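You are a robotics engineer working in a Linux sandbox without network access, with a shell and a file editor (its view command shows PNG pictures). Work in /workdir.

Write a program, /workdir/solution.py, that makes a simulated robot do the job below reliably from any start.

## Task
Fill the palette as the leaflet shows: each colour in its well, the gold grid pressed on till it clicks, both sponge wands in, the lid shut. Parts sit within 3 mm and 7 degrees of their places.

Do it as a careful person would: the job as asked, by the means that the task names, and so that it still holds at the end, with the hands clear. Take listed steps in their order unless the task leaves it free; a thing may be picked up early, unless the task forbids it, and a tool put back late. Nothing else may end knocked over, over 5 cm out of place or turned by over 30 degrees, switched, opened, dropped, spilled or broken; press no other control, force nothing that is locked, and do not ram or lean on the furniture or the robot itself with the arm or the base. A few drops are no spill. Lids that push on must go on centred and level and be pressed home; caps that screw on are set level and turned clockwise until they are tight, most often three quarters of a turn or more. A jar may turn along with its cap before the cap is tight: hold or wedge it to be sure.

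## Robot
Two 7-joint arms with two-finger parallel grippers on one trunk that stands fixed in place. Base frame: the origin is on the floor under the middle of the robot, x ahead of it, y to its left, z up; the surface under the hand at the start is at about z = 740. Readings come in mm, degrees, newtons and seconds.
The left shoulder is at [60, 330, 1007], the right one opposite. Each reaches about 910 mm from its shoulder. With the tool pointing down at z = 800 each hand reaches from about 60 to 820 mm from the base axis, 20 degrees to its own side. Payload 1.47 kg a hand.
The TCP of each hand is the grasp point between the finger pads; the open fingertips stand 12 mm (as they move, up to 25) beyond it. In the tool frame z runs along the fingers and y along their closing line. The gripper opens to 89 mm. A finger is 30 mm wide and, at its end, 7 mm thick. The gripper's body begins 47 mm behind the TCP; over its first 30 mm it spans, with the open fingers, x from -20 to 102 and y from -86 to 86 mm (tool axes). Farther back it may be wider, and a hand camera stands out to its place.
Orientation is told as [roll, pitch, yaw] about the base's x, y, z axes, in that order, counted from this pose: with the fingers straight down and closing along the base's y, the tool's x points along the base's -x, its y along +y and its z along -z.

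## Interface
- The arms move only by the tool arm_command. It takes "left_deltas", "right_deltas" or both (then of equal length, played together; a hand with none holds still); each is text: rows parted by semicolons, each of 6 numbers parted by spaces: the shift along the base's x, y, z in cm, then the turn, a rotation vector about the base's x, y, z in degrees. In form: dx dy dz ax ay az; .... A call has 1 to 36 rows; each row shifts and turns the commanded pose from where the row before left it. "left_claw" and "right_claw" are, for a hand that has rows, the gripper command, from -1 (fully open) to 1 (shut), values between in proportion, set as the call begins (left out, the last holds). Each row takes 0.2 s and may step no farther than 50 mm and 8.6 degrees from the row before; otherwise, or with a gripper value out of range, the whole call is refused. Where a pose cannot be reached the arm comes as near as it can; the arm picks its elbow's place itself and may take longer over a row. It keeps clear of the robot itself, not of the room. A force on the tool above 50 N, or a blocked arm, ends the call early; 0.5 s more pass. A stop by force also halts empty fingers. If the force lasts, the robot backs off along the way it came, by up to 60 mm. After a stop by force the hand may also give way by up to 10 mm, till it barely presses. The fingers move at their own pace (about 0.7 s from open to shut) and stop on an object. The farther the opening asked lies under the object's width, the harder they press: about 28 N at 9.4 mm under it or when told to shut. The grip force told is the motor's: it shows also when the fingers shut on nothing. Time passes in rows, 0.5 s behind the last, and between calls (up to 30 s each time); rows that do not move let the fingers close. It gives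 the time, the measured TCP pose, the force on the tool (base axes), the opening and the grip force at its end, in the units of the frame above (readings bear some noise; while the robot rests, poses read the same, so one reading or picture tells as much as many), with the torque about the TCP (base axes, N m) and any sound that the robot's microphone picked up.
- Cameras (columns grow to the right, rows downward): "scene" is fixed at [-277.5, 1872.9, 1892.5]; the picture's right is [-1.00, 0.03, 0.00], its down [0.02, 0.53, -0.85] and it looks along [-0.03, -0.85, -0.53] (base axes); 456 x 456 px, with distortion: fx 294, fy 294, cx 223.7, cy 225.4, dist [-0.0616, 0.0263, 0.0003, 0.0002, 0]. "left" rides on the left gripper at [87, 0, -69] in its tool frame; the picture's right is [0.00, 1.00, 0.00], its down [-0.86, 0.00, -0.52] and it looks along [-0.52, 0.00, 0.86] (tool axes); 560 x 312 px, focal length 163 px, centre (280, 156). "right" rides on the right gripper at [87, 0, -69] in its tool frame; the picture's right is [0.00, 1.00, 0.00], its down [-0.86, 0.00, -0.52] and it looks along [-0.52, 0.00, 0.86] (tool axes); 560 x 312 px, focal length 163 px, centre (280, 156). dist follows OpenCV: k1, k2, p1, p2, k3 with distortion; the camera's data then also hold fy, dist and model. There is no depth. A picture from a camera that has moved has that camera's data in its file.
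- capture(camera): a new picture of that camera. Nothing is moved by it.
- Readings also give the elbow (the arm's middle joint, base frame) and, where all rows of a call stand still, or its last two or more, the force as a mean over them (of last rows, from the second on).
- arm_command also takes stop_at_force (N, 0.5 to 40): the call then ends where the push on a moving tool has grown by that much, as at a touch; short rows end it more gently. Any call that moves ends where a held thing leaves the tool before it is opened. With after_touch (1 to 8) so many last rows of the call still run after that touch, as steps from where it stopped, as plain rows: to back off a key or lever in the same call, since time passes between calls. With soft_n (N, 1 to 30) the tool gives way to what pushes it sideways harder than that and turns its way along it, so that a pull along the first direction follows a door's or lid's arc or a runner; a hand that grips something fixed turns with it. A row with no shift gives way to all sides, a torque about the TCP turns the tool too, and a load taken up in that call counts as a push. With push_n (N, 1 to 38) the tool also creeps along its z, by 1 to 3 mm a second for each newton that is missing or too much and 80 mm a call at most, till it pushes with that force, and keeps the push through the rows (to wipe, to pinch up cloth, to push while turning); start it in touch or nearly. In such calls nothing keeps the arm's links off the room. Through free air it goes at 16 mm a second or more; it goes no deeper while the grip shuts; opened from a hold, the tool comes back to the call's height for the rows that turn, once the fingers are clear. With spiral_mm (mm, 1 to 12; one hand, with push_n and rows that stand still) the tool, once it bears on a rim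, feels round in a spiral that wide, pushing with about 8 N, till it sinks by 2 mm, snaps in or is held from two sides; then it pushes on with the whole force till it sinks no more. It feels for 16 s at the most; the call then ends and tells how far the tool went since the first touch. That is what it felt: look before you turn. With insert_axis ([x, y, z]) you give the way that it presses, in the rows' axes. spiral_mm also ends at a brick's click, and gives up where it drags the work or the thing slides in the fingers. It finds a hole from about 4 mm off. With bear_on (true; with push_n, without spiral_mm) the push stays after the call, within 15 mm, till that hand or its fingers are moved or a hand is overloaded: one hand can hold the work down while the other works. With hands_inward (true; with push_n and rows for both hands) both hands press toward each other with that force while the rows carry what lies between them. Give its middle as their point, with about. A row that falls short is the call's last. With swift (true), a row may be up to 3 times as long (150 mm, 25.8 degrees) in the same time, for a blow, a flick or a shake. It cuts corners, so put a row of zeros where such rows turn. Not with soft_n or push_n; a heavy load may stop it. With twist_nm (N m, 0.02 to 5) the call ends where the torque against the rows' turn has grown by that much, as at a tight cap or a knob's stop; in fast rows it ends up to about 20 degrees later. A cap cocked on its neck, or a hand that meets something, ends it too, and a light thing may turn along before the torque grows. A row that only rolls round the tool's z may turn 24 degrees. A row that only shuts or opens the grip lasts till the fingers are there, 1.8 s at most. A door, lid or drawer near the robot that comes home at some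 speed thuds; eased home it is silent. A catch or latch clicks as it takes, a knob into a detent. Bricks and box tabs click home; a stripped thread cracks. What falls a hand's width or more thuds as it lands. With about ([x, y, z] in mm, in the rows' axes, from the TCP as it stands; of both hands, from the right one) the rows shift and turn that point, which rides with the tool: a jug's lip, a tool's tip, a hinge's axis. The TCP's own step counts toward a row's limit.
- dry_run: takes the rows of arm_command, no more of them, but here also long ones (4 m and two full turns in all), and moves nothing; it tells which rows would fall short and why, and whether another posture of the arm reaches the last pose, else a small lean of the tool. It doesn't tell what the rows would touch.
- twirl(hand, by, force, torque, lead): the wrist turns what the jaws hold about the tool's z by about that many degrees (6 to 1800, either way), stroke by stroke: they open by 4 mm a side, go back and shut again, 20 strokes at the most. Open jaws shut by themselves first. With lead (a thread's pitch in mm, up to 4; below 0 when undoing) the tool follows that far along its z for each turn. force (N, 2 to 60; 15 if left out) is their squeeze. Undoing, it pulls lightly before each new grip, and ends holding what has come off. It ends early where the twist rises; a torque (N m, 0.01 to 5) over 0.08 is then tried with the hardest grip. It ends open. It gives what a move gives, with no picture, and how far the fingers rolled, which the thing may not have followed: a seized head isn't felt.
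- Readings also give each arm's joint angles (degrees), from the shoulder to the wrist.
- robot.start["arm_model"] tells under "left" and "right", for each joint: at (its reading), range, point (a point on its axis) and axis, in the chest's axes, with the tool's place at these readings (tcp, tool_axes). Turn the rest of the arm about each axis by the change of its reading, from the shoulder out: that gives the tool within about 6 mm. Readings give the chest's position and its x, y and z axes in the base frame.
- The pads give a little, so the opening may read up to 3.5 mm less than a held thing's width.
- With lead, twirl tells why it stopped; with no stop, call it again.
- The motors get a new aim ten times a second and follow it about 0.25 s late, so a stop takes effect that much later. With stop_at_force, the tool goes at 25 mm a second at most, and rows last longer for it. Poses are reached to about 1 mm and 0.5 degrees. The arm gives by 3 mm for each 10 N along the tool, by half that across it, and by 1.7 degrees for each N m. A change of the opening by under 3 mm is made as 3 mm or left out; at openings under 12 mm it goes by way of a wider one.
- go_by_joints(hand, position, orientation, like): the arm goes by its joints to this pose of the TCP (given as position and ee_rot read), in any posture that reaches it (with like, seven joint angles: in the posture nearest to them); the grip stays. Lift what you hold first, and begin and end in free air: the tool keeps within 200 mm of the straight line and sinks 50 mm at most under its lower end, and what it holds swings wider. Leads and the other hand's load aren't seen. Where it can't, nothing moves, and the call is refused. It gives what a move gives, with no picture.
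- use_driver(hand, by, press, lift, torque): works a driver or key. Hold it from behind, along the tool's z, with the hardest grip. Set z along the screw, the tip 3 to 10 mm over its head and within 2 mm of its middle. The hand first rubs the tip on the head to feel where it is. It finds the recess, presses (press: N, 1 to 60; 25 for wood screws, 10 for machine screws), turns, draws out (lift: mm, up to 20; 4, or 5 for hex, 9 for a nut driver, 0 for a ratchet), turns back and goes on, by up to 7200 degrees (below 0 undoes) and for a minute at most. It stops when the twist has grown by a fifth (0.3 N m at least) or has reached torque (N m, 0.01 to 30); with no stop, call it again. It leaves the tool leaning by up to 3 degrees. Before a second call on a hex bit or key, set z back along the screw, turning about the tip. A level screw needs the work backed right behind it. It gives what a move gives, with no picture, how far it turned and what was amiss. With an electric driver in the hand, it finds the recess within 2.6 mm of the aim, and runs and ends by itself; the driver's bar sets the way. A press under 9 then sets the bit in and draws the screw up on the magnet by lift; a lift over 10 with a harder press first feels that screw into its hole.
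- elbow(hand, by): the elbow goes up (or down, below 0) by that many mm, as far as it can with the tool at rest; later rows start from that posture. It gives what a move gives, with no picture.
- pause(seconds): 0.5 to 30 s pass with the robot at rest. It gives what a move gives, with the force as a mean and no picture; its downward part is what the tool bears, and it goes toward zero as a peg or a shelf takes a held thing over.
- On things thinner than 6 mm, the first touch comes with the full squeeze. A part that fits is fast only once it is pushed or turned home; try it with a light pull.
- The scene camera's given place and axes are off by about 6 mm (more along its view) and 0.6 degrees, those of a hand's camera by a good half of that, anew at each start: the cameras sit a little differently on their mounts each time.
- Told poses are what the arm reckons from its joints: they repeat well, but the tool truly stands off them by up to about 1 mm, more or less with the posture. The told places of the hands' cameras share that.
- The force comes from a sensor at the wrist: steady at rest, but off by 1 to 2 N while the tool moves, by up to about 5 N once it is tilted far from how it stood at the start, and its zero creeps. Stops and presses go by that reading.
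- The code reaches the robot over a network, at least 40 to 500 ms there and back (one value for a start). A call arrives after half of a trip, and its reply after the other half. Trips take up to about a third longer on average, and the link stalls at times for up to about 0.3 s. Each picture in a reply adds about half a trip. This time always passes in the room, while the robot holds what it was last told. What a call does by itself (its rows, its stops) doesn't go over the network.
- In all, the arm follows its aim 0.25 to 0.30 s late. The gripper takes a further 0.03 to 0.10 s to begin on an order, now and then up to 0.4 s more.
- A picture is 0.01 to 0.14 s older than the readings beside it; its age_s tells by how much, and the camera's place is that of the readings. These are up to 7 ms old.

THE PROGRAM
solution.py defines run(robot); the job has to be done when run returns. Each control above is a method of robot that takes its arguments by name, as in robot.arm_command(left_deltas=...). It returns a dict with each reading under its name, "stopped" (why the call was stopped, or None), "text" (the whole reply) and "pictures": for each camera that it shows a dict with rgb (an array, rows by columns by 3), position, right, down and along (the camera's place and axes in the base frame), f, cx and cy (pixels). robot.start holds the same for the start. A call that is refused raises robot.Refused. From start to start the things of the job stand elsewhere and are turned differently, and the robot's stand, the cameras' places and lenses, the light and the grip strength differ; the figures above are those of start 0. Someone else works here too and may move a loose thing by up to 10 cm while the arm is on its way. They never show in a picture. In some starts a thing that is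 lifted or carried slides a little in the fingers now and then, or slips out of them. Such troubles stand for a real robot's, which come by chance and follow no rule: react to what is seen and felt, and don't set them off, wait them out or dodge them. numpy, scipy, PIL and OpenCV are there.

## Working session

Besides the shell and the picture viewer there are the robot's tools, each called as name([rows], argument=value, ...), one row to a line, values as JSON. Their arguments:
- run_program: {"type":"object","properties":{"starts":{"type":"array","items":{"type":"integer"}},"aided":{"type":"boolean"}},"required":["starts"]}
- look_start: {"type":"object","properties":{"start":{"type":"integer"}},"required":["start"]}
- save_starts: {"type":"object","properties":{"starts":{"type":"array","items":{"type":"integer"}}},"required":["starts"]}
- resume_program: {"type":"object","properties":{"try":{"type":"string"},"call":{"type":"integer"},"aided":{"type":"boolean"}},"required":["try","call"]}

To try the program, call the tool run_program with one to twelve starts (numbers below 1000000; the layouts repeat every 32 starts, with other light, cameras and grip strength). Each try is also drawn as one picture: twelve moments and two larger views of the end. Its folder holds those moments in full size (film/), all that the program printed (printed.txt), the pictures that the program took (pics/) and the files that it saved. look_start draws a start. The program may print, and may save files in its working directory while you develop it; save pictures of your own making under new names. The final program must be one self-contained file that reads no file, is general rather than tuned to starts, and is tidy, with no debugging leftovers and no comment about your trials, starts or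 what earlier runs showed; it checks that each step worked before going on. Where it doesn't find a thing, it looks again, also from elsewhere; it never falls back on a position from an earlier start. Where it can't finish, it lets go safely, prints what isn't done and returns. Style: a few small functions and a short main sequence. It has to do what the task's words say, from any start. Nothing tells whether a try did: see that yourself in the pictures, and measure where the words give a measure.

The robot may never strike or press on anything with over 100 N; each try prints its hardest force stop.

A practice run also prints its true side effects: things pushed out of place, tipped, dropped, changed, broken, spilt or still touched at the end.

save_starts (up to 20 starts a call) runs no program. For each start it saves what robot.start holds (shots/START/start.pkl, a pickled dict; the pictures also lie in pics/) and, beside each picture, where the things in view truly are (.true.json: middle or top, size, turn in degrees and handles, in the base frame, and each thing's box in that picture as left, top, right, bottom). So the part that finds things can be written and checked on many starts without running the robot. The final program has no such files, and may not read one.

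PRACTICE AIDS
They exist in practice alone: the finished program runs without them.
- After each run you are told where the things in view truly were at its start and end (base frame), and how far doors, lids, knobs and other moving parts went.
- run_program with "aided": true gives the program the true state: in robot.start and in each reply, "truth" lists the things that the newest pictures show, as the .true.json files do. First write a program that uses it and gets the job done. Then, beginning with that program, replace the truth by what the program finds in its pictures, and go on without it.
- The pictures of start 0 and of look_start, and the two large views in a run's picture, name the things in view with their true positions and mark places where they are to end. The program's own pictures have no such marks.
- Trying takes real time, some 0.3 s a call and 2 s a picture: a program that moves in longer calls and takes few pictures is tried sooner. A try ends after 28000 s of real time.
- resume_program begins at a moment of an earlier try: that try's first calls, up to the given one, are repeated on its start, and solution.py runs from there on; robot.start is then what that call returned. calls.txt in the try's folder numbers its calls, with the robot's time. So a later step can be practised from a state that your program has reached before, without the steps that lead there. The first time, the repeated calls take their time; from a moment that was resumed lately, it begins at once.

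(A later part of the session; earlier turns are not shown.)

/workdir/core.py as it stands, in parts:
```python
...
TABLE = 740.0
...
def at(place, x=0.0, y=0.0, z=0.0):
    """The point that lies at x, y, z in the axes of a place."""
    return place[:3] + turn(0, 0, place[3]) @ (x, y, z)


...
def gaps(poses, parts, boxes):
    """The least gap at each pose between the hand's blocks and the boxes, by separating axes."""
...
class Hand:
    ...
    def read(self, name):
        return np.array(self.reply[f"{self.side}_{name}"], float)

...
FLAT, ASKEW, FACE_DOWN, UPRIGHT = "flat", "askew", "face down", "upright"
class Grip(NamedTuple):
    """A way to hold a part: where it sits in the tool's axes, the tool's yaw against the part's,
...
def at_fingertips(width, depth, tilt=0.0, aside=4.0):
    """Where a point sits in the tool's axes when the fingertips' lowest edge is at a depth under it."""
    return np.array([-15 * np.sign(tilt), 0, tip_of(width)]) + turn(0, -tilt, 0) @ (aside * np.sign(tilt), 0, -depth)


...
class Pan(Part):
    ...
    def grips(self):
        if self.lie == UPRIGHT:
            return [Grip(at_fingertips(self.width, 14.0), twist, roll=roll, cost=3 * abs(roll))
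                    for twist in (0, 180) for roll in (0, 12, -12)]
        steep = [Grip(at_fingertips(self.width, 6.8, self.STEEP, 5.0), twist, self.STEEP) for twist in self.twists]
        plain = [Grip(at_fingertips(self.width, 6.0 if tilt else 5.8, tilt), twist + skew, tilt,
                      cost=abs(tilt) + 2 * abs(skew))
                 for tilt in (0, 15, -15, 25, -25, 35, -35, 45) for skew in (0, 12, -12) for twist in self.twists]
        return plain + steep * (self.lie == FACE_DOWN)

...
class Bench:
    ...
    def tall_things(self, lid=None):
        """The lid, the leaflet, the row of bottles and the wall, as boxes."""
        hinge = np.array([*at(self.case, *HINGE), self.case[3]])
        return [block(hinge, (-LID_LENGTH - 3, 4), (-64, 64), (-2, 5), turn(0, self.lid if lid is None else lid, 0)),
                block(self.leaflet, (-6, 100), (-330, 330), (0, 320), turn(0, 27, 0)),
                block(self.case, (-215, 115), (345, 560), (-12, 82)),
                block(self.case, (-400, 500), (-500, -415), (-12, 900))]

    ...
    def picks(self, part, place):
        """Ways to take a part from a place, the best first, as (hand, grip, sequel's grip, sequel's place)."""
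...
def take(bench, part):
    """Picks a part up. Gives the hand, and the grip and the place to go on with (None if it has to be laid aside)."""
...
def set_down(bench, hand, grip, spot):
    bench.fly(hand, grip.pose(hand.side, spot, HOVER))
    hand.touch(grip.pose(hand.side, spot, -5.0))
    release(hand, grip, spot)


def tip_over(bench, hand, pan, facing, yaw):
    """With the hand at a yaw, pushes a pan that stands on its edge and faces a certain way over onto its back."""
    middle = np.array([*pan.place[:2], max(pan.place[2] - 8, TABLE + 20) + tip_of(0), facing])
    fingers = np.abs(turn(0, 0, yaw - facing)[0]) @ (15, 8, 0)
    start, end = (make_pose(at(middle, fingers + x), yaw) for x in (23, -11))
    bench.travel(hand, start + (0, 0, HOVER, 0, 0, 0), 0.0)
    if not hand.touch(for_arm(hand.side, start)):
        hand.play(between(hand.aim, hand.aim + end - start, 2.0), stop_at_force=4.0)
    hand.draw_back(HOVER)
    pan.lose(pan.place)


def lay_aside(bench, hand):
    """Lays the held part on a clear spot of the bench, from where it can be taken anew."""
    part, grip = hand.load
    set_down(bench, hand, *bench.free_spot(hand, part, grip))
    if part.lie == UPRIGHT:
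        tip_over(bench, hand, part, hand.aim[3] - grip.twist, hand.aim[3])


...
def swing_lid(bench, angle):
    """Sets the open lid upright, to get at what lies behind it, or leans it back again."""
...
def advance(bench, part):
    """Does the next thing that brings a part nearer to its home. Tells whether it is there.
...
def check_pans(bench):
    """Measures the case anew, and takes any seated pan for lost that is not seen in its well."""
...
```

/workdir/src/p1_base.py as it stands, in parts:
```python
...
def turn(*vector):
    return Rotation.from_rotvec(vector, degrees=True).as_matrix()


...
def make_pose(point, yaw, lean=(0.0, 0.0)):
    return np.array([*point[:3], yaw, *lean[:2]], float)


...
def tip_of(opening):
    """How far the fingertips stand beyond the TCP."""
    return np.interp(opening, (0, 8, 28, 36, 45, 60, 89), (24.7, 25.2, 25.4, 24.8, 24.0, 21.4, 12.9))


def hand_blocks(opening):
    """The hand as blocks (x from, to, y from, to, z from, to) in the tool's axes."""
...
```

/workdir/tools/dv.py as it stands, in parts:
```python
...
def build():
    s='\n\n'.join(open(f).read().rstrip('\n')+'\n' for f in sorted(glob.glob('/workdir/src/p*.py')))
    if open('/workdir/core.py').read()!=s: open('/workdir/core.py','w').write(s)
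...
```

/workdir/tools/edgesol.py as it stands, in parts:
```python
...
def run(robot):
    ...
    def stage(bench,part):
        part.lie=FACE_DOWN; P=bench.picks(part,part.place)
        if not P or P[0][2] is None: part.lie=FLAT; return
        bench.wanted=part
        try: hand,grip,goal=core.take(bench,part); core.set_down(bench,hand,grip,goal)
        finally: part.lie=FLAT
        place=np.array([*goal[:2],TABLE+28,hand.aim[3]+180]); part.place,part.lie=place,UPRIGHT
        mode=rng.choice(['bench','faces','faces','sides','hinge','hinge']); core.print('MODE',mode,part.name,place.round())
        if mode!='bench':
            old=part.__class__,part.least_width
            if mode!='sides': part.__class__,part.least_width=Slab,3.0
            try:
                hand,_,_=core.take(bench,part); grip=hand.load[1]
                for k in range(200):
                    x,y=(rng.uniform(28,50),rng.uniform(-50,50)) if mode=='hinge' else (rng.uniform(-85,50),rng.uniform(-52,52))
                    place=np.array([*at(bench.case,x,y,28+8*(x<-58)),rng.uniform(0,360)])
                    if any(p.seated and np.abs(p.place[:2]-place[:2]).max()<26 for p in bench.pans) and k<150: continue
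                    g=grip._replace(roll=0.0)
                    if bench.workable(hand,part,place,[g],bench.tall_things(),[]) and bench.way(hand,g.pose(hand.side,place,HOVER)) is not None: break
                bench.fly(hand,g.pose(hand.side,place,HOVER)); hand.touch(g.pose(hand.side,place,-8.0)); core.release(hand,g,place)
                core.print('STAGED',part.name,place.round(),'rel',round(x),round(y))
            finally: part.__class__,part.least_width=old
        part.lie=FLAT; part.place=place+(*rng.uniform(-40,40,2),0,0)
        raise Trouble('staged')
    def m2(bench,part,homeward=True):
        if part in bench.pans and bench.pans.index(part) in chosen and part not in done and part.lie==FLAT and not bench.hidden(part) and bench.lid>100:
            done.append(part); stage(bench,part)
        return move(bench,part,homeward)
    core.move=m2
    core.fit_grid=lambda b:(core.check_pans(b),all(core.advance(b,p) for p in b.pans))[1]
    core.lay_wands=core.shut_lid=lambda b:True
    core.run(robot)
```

```bash
cd /workdir && cp candidate_v8.py solution.py; sed -n '/STAGED/,$p' runs/047_start3025/trace.txt | grep -v "capture\|claw=-1.0" | cut -c1-170 | head -70; echo; for s in 3020 3021 3024; do echo == $s; sed -n '/STAGED/,$p' runs/047_start$s/trace.txt | grep "STAGED\|< look_for\|> tip_over\|> take\|PRINT" | cut -c1-170 | head -24; done
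```

```text
# PRINT STAGED orange pan [ 615. -153.  780.  304.] rel 29 -33
# PRINT staged
# > recover .
134 arm r 3 claw=0.28 286.9 [615.9,-153.0,825.3] [0.0,0.1,34.0] F[0.1,0.4,-0.5] w 31.8   | J[56,42,-48,97,36,58,142]
135 arm r 3  288.2 [615.6,-153.4,837.7] [0.0,0.1,34.0] F[0.1,0.5,-0.4] w 31.8   | J[57,40,-49,97,34,59,142]
# < recover None  cpu 0.0
# > look_for . orange pan@None
144 arm r 10  310.5 [339.5,-380.0,1018.8] [0.1,0.3,-89.8] F[0.3,0.7,-0.4] w 88.9   | J[3,-40,-10,142,-6,77,-94]
153 arm l 14  329.9 [340.1,479.0,1021.0] [-0.1,0.1,108.1] F[-0.1,-0.3,-0.1] w 88.9   | J[-14,-32,-11,137,-6,75,-94]
158 go_ r 1  340.6 [625.7,-220.4,959.4] [-0.2,0.1,179.9] F[0.3,0.6,-0.6] w 88.9   | J[11,21,0,91,0,68,11]
# < look_for None orange pan@[619.1, -152.5, 776.0, 305.0] upright cpu 24.2
# > tip_over . right orange pan@[619.1, -152.5, 776.0, 305.0] 305.00 -0.09
176 arm r 5 claw=1.0 393.0 [640.7,-184.5,826.7] [0.3,0.1,-0.1] F[0.3,0.4,-0.3] w 0.0   | J[6,34,10,94,-6,52,-162]
177 arm r 23 saf=3.0 398.0 [639.5,-184.0,797.9] [0.2,0.2,-0.1] F[-1.6,1.0,-0.6] w 0.0 STOP 22 (right hand): the force on the tool changed by as much as was   | J[6,36,10,
178 arm r 1  398.9 [640.5,-184.1,797.9] [0.3,0.2,-0.1] F[-3.4,0.8,1.1] w 0.0   | J[6,36,10,95,-7,49,-161]
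179 arm r 4  400.4 [640.4,-184.0,831.2] [0.3,0.1,-0.1] F[0.4,0.5,-0.6] w 0.0   | J[5,33,10,94,-7,53,-162]
# < tip_over None  cpu 0.0
# > look_for . orange pan@None
189 arm r 10  431.2 [340.0,-379.0,1019.7] [-0.1,-0.2,-90.2] F[0.4,1.4,-0.4] w 88.9   | J[-11,-39,1,142,0,77,-100]
198 arm l 14  450.6 [339.3,480.6,1019.0] [0.2,0.1,108.4] F[-0.6,-0.3,-0.4] w 88.9   | J[-20,-32,-7,137,-4,75,-96]
199 go_ r 1  451.9 [340.1,-379.2,1019.7] [-0.2,-0.2,-90.1] F[0.4,0.6,-0.4] w 88.9   | J[6,-40,-12,142,-8,78,-91]
208 go_ r 1  469.2 [566.8,-309.2,940.3] [0.1,0.3,-19.9] F[0.1,0.8,-0.5] w 88.9   | J[1,9,2,111,0,61,-158]
# < look_for None orange pan@[619.1, -153.8, 779.0, 305.0] upright cpu 23.2
# > tip_over . right orange pan@[619.1, -153.8, 779.0, 305.0] 305.00 -0.09
222 arm r 5 claw=1.0 514.4 [640.7,-185.5,829.7] [-0.1,0.1,-0.1] F[0.4,0.7,-0.3] w 0.0   | J[8,33,8,94,-5,53,-163]
223 arm r 23 saf=3.0 519.7 [640.1,-185.4,798.5] [-0.1,0.1,-0.2] F[0.0,0.6,-0.5] w 0.0 STOP 23 (right hand): the force on the tool changed by as much as was   | J[8,36,8,9
224 arm r 1  520.7 [640.5,-186.0,797.8] [-0.1,0.0,-0.2] F[0.4,-0.2,0.5] w 0.0   | J[8,36,8,96,-6,49,-162]
225 arm r 4  522.2 [640.3,-186.0,831.4] [-0.1,0.1,-0.2] F[0.2,0.5,-0.6] w 0.0   | J[7,33,8,94,-6,53,-162]
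# < tip_over None  cpu 0.0
# > look_for . orange pan@None
235 arm r 10  553.3 [339.7,-379.9,1019.7] [0.1,0.0,-90.0] F[0.3,0.7,-0.5] w 88.9   | J[-10,-39,0,142,0,77,-100]
244 arm l 14  572.5 [339.7,479.9,1019.3] [0.2,0.0,108.5] F[-0.5,-0.2,-0.3] w 88.9   | J[-23,-32,-4,137,-2,75,-98]
245 go_ r 1  573.7 [339.5,-380.2,1019.6] [0.0,0.0,-90.0] F[0.0,0.5,-0.2] w 88.9   | J[6,-40,-12,142,-8,78,-91]
254 go_ r 1  591.0 [566.7,-309.6,939.8] [-0.1,0.1,-20.0] F[-0.1,0.6,-0.6] w 88.9   | J[2,9,0,111,0,60,-158]
# < look_for None orange pan@[620.4, -152.5, 777.5, 305.0] upright cpu 23.3
# > tip_over . right orange pan@[620.4, -152.5, 777.5, 305.0] 305.00 -0.09
268 arm r 5 claw=1.0 636.2 [641.7,-184.0,828.6] [0.2,0.0,-0.1] F[0.2,0.5,-0.7] w 0.0   | J[6,34,9,94,-6,52,-162]
269 arm r 23 saf=3.0 640.8 [641.0,-184.2,801.6] [0.2,0.0,-0.2] F[-0.9,0.5,-0.8] w 0.0 STOP 20 (right hand): the force on the tool changed by as much as was   | J[6,36,9,9
270 arm r 1  641.7 [641.4,-184.2,801.6] [0.2,0.1,-0.2] F[-2.1,0.6,-0.6] w 0.0   | J[6,36,9,95,-7,49,-162]
271 arm r 4  643.1 [641.5,-184.1,835.1] [0.2,-0.1,-0.2] F[0.5,0.3,-0.6] w 0.0   | J[6,33,10,94,-6,53,-162]
# < tip_over None  cpu 0.0
# > look_for . orange pan@None
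281 arm r 10  674.1 [340.0,-379.6,1020.0] [0.0,0.2,-90.0] F[0.4,0.1,-1.1] w 88.9   | J[-11,-39,1,142,1,77,-101]
290 arm l 14  693.6 [340.1,480.5,1019.9] [0.0,0.0,108.2] F[-0.2,0.2,-0.2] w 88.9   | J[-28,-32,-1,137,0,74,-100]
291 go_ r 1  694.9 [339.9,-379.3,1019.9] [-0.1,0.1,-90.0] F[-0.3,0.9,-1.1] w 88.9   | J[6,-40,-12,142,-8,78,-92]
300 go_ r 1  711.7 [566.5,-309.1,939.5] [-0.2,0.1,-19.8] F[-0.1,0.5,-0.8] w 88.9   | J[2,9,1,111,0,60,-158]
# < look_for None orange pan@[620.4, -152.5, 777.5, 305.0] upright cpu 22.5
# > tip_over . right orange pan@[620.4, -152.5, 777.5, 305.0] 305.00 -0.09
314 arm r 5 claw=1.0 756.4 [643.3,-184.1,828.6] [-0.1,0.1,0.0] F[0.1,0.4,-1.2] w 0.0   | J[7,34,9,94,-6,53,-162]
315 arm r 23 saf=3.0 760.6 [642.6,-183.9,805.1] [-0.2,0.2,0.0] F[-0.7,0.8,-1.2] w 0.0 STOP 18 (right hand): the force on the tool changed by as much as was   | J[7,36,9,9
316 arm r 1  761.4 [643.2,-183.6,805.2] [-0.1,0.1,0.0] F[-2.8,0.3,1.0] w 0.0   | J[7,36,9,94,-7,50,-162]
317 arm r 4  762.9 [643.6,-183.8,838.5] [-0.1,0.1,-0.1] F[0.0,0.9,-0.9] w 0.0   | J[6,33,10,93,-7,54,-162]
# < tip_over None  cpu 0.0
# > look_for . orange pan@None
327 arm r 10  793.4 [339.4,-379.3,1019.3] [0.1,0.1,-90.1] F[0.1,0.6,-1.3] w 88.9   | J[-11,-39,1,142,1,77,-101]
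336 arm l 14  812.8 [340.7,479.7,1020.2] [-0.1,-0.1,108.1] F[0.0,0.0,0.0] w 88.9   | J[-32,-32,3,137,2,74,-102]
337 go_ r 1  814.0 [339.4,-378.8,1019.2] [0.1,0.1,-90.0] F[-0.1,1.0,-1.0] w 88.9   | J[6,-40,-12,142,-8,78,-91]
# < look_for None orange pan@[620.4, -152.5, 777.5, 305.0] upright cpu 22.2
# > tip_over . right orange pan@[620.4, -152.5, 777.5, 305.0] 305.00 -0.09
359 arm r 5 claw=1.0 874.0 [642.0,-184.4,828.5] [0.1,0.1,-0.2] F[0.1,0.8,-1.0] w 0.0   | J[-16,40,38,93,-28,57,-149]
360 arm r 23 saf=3.0 878.6 [641.9,-185.3,803.2] [0.0,0.1,-0.3] F[-0.9,-0.7,-0.3] w 0.0 STOP 20 (right hand): the force on the tool changed by as much as was   | J[-16,42,
361 arm r 1  879.5 [642.2,-185.5,802.5] [0.0,0.0,-0.3] F[0.1,-1.1,0.0] w 0.0   | J[-16,42,37,94,-30,54,-148]
362 arm r 4  881.0 [641.6,-184.5,836.0] [0.1,0.1,-0.3] F[0.1,0.8,-1.0] w 0.0   | J[-16,39,38,93,-28,58,-149]
# < tip_over None  cpu 0.0
# > look_for . orange pan@None
372 arm r 4  910.4 [527.5,-227.9,899.6] [-0.2,-0.1,-48.1] F[0.2,0.4,-1.0] w 88.9   | J[-35,9,49,121,-9,53,-113]
373 arm r 7  912.5 [339.7,-379.0,1020.1] [0.2,0.1,-90.1] F[0.2,-0.1,-1.0] w 88.9   | J[-43,-44,24,141,17,80,-118]
382 arm l 14  931.9 [339.6,479.7,1019.5] [0.0,0.3,108.2] F[0.0,-0.3,-0.1] w 88.9   | J[-36,-32,6,137,4,75,-104]
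383 go_ r 1  933.8 [340.1,-378.7,1019.9] [0.2,0.1,-90.2] F[0.0,0.4,-0.5] w 88.9   | J[6,-40,-12,142,-8,78,-91]
392 go_ r 1  951.1 [565.5,-309.6,940.5] [-0.1,0.1,-19.9] F[0.1,0.4,-0.7] w 88.9   | J[1,8,2,111,0,60,-158]

== 3020
# PRINT STAGED cream pan [ 605. -159.  780.  313.] rel 19 -39
# PRINT staged
# < look_for None cream pan@[606.9, -157.0, 777.5, 315.0] upright cpu 29.3
# > take . cream pan@[606.9, -157.0, 777.5, 315.0]
# > tip_over . right cream pan@[386.0, -143.7, 768.0, -0.1] -0.30 -0.30
# < look_for None cream pan@[369.0, -142.7, 748.0, 0.0] flat cpu 6.6
# > take . cream pan@[369.0, -142.7, 748.0, 0.0]
# > take . yellow pan@[421.9, -237.9, 748.0, 30.9]
# > take . orange pan@[660.7, -459.9, 748.0, 7.4]
# > take . pink pan@[458.7, -129.1, 748.0, 4.0]
# > take . pink pan@[416.4, -120.0, 748.0, 0.1]
# > take . red pan@[477.5, -243.0, 748.0, 10.9]
# PRINT MODE faces red pan [ 477. -243.  768.  -79.]
# > take . red pan@[477.5, -243.0, 768.0, -78.9]
# PRINT STAGED red pan [ 546. -149.  780.  266.] rel -41 -30
# PRINT staged
# < look_for None red pan@[548.2, -148.4, 776.0, 265.0] upright cpu 22.6
# > take . red pan@[548.2, -148.4, 776.0, 265.0]
# > tip_over . right red pan@[410.5, -143.1, 768.0, 0.2] -89.90 -89.90
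# < look_for None red pan@[410.5, -126.1, 748.0, 0.0] flat cpu 6.2
# > take . red pan@[410.5, -126.1, 748.0, 0.0]
# > take . brown pan@[423.7, 99.0, 748.0, -37.6]
# > take . green pan@[731.5, -246.1, 748.0, -5.2]
# PRINT the right hand was stopped in row 10 (right hand): the held thing left the tool
== 3021
# PRINT STAGED yellow pan [565. -96. 780. 233.] rel 30 -27
# PRINT staged
# < look_for None yellow pan@[566.4, -99.1, 779.0, 225.0] upright cpu 27.2
# > take . yellow pan@[566.4, -99.1, 779.0, 225.0]
# PRINT the fingers missed the yellow pan
# < look_for None yellow pan@[568.6, -98.9, 776.0, 230.0] upright cpu 25.3
# > tip_over . right yellow pan@[568.6, -98.9, 776.0, 230.0] 230.00 -0.06
# < look_for None yellow pan@[573.6, -86.9, 762.0, 48.0] askew cpu 6.4
# > take . yellow pan@[573.6, -86.9, 762.0, 48.0]
# > take . yellow pan@[388.9, -69.3, 748.0, -0.1]
# > take . orange pan@[461.6, -241.7, 748.0, -23.3]
# > take . pink pan@[511.3, 167.8, 748.0, 36.0]
# > take . red pan@[329.1, -74.4, 748.0, 14.3]
# > take . brown pan@[380.6, 11.1, 748.0, -18.9]
# > take . green pan@[435.8, -326.3, 748.0, 35.4]
# PRINT the right hand was stopped in row 9 (right hand): the held thing left the tool
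# < look_for None green pan@[485.0, -162.1, 748.0, 12.0] flat cpu 5.9
# > take . green pan@[485.0, -162.1, 748.0, 12.0]
# > take . green pan@[388.1, -142.1, 748.0, -0.2]
# > take . blue pan@[509.0, -190.3, 748.0, -0.0]
# > take . purple pan@[367.7, 221.1, 748.0, 17.5]
== 3024
# PRINT STAGED pink pan [477. -27. 788.  85.] rel -59 43
# PRINT staged
# < look_for None pink pan@[504.1, -33.4, 777.5, 65.0] upright cpu 22.7
# > take . pink pan@[504.1, -33.4, 777.5, 65.0]
# > tip_over . right pink pan@[359.8, -165.8, 768.0, 0.0] -269.81 -89.81
# < look_for None pink pan@[358.8, -183.8, 748.0, 0.0] flat cpu 6.3
# > take . pink pan@[358.8, -183.8, 748.0, 0.0]
# > take . red pan@[462.0, -189.4, 748.0, -0.1]
# PRINT the right hand was stopped in row 10 (right hand): the held thing left the tool
# < look_for None red pan@[500.9, -100.4, 762.0, 36.0] askew cpu 6.3
# > take . red pan@[500.9, -100.4, 762.0, 36.0]
# > take . red pan@[390.5, -141.1, 748.0, 0.2]
# > take . brown pan@[524.9, -219.4, 748.0, 20.3]
# > take . green pan@[353.2, -91.2, 748.0, 27.5]
# > take . blue pan@[342.8, -316.8, 748.0, -29.0]
# > take . purple pan@[397.3, -11.5, 748.0, 8.1]
```

```bash
cd /workdir && grep -B9 -A1 "PRINT the fingers missed" runs/047_start3021/trace.txt | cut -c1-170; grep -B12 -A1 "PRINT the fingers missed" runs/047_start3024/trace.txt | cut -c1-170;  grep -B8 -A6 "PRINT the right hand fell" runs/047_start3023/trace.txt | cut -c1-170
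```

```text
158 go_ r 1  383.8 [540.3,-127.6,840.2] [0.0,-0.1,-22.4] F[0.0,-0.2,-0.8] w 89.0   | J[13,19,10,115,-5,46,-131]
159 arm r 9  386.4 [339.3,-329.5,1019.8] [0.1,-0.1,-79.6] F[0.1,-0.6,-0.8] w 89.0   | J[-3,-40,3,143,2,77,-102]
160 arm l 16 claw=0.01 390.6 [564.7,-98.0,823.8] [-11.8,0.0,44.9] F[0.1,-0.4,0.1] w 44.2   | J[27,39,16,91,-14,40,-87]
161 arm l 3  392.0 [564.4,-98.0,805.2] [-11.8,0.0,45.0] F[0.2,0.0,0.0] w 44.2   | J[27,41,16,91,-15,38,-86]
162 arm l 11 saf=4.0 394.9 [564.2,-98.0,789.7] [-11.8,0.0,45.0] F[0.1,0.1,0.2] w 44.2   | J[27,43,16,91,-15,36,-86]
163 arm l 2  396.1 [564.2,-98.0,789.9] [-11.8,0.0,45.0] F[0.2,0.1,0.2] w 44.2   | J[27,43,16,91,-15,36,-86]
164 arm l 2  397.3 [565.1,-97.0,790.0] [-12.5,0.0,45.0] F[0.0,-0.1,-0.1] w 44.2   | J[27,42,16,92,-15,35,-86]
165 arm l 2  398.4 [564.8,-97.9,790.1] [-11.7,0.0,45.0] F[-0.3,0.0,0.0] w 44.2   | J[27,43,16,91,-15,36,-86]
166 arm l 3 claw=0.55 400.0 [565.5,-98.2,791.7] [-11.9,0.0,45.0] F[-0.1,-0.4,2.8] w 31.4   | J[27,43,16,91,-15,37,-86]
# PRINT the fingers missed the yellow pan
# > recover .
# > take . cream pan@[512.3, 134.5, 748.0, -23.7]
52 arm r 15 claw=0.01 136.6 [512.7,135.1,801.5] [-0.2,0.1,-23.7] F[-0.2,0.3,0.0] w 44.0   | J[33,47,18,78,-16,58,-102]
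# > sight . right cream pan@[512.3, 134.5, 748.0, -23.7] 7.00 10.00
53 capture right taken
# < sight [512.2, 134.6, 748.0, -23.8]  cpu 0.4
54 arm r 3  139.2 [512.7,134.8,782.6] [-0.1,0.1,-23.7] F[0.1,-0.2,0.1] w 44.0   | J[33,49,18,78,-16,56,-102]
55 arm r 16 saf=4.0 143.4 [513.1,135.3,763.8] [-0.1,0.1,-23.7] F[-0.1,-0.1,0.7] w 44.0 STOP 16 (right hand): the force on the tool changed by as much as was   | J[33,51,1
56 arm r 1  144.5 [513.0,134.9,763.7] [0.0,0.0,-23.7] F[0.2,1.1,1.6] w 44.0   | J[33,51,18,78,-17,54,-101]
57 arm r 2  145.9 [511.5,134.2,766.6] [0.0,0.0,-24.2] F[-0.2,0.0,-0.2] w 44.0   | J[33,50,18,79,-17,54,-101]
58 arm r 2  147.3 [512.8,135.1,767.6] [-0.1,0.1,-23.7] F[-0.1,0.0,-0.2] w 44.0   | J[33,50,18,78,-17,54,-101]
59 arm r 2  148.6 [512.5,133.7,766.8] [0.0,0.0,-23.7] F[-0.1,0.2,0.1] w 44.0   | J[33,50,18,79,-17,54,-101]
60 arm r 3 claw=0.55 150.6 [512.4,133.7,766.6] [-0.1,0.0,-23.7] F[0.1,0.2,-0.1] w 20.0   | J[33,50,18,79,-17,54,-101]
# PRINT the fingers missed the cream pan
# > recover .
149 arm r 4 claw=0.01 296.8 [298.5,-128.1,913.9] [28.6,4.5,-153.3] F[0.2,0.2,-0.2] w 44.0   | J[-4,-37,58,148,3,60,19]
150 go_ r 1  298.1 [298.8,-128.0,914.3] [28.6,4.6,-153.2] F[0.4,0.4,0.1] w 44.0   | J[16,-25,40,148,-14,62,34]
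151 arm r 5 claw=0.01 299.8 [288.7,-81.0,889.4] [32.6,15.4,-167.3] F[0.1,0.2,0.0] w 44.0   | J[7,-10,58,140,-25,66,69]
152 go_ r 1  301.9 [289.1,-81.2,889.1] [32.6,15.5,-167.2] F[0.0,0.3,0.1] w 44.0   | J[65,-5,2,139,-32,70,76]
153 arm r 12 claw=0.01 304.2 [266.6,26.1,834.5] [26.0,45.0,159.9] F[0.0,0.0,0.0] w 44.0   | J[74,27,5,111,-36,84,128]
154 arm r 6 claw=0.01 305.3 [266.6,25.8,834.5] [26.0,44.9,159.9] F[0.0,0.1,-0.1] w 44.0   | J[74,27,5,111,-36,84,128]
155 arm r 6 claw=0.01 306.4 [266.6,25.8,834.5] [26.0,44.9,159.9] F[0.1,0.0,0.0] w 44.0   | J[74,27,5,111,-36,84,128]
156 arm r 6 claw=0.01 307.6 [266.6,25.8,834.5] [26.0,44.9,159.9] F[0.1,-0.1,-0.1] w 44.0   | J[74,27,5,111,-36,84,128]
# PRINT the right hand fell short of a pose
# > recover .
157 arm r 3 claw=-0.08 308.9 [266.6,25.8,834.5] [26.0,44.9,159.9] F[0.2,0.0,0.1] w 48.1   | J[74,27,5,111,-36,84,128]
158 arm r 2  310.0 [266.6,25.8,834.5] [26.0,44.9,159.9] F[0.0,0.0,0.0] w 48.1   | J[74,27,5,111,-36,84,128]
# < recover None  cpu 0.0
# > look_for . red pan@None
159 arm r 14 claw=-1.0 313.6 [300.8,26.4,840.0] [0.0,0.2,100.8] F[0.5,0.7,0.1] w 88.3   | J[56,4,0,135,0,41,135]
```

```bash
cd /workdir && python - <<'E'
import glob
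F={f:open(f).read() for f in glob.glob('src/p*.py')}
def rep(a,b):
    hit=[f for f in F if a in F[f]]; assert len(hit)==1 and F[hit[0]].count(a)==1,(a,hit)
    F[hit[0]]=F[hit[0]].replace(a,b)
rep('''            return [Grip(at_fingertips(self.width, 14.0), twist, roll=roll, cost=3 * abs(roll))
                    for twist in (0, 180) for roll in (0, 12, -12)]
''','''            return [Grip(at_fingertips(self.width, 14.0), twist) for twist in (0, 180)]
''')
rep('''    middle = np.array([*pan.place[:2], max(pan.place[2] - 8, TABLE + 20) + tip_of(0), facing])
    fingers = np.abs(turn(0, 0, yaw - facing)[0]) @ (15, 8, 0)
    start, end = (make_pose(at(middle, fingers + x), yaw) for x in (23, -11))
''','''    strokes = []
    for side, lead in itertools.product(facing + np.array([0, 20, -20, 40, -40]), (23, 14)):
        middle = np.array([*pan.place[:2], max(pan.place[2] - 8, TABLE + 20) + tip_of(0), side])
        fingers = np.abs(turn(0, 0, yaw - side)[0]) @ (15, 8, 0)
        strokes.append([make_pose(at(middle, fingers + x), yaw) for x in (lead, -11)])
    start, end = max(strokes, key=lambda poses: min(*gaps(poses, hand_blocks(0), bench.tall_things()), 4))
''')
for f,t in F.items(): open(f,'w').write(t)
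s=open('tools/edgesol.py').read()
s=s.replace("""        part.lie=FACE_DOWN; P=bench.picks(part,part.place)
        if not P or P[0][2] is None: part.lie=FLAT; return
        bench.wanted=part
        try: hand,grip,goal=core.take(bench,part); core.set_down(bench,hand,grip,goal)
        finally: part.lie=FLAT
""","""        core.swing_lid(bench,core.LID_OPEN); part.lie=FACE_DOWN; bench.wanted=part
        try:
            for k in range(3):
                hand,grip,goal=core.take(bench,part)
                if grip is not None: break
                core.lay_aside(bench,hand)
            core.set_down(bench,hand,grip,goal)
        finally: part.lie=FLAT
""").replace(" and bench.lid>100","").replace("['bench','faces','faces','sides','hinge','hinge']","['bench','faces','sides','hinge','hinge','hinge','hinge sides']")
s=s.replace("if mode!='sides':","if 'sides' not in mode:").replace("if mode=='hinge' else","if 'hinge' in mode else")
s=s.replace("core.fit_grid=lambda b:(core.check_pans(b),all(core.advance(b,p) for p in b.pans))[1]","""core.fit_grid=lambda b:True
    adv=core.advance; extra=rng.integers(3); core.print('CHOSEN',chosen,extra)
    core.advance=lambda b,p:adv(b,p) if b.pans.index(p) in chosen or b.pans.index(p)==extra else True""")
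open('tools/edgesol.py','w').write(s)
E
python tools/dv.py; cp tools/edgesol.py solution.py
```

```text
(no output)
```

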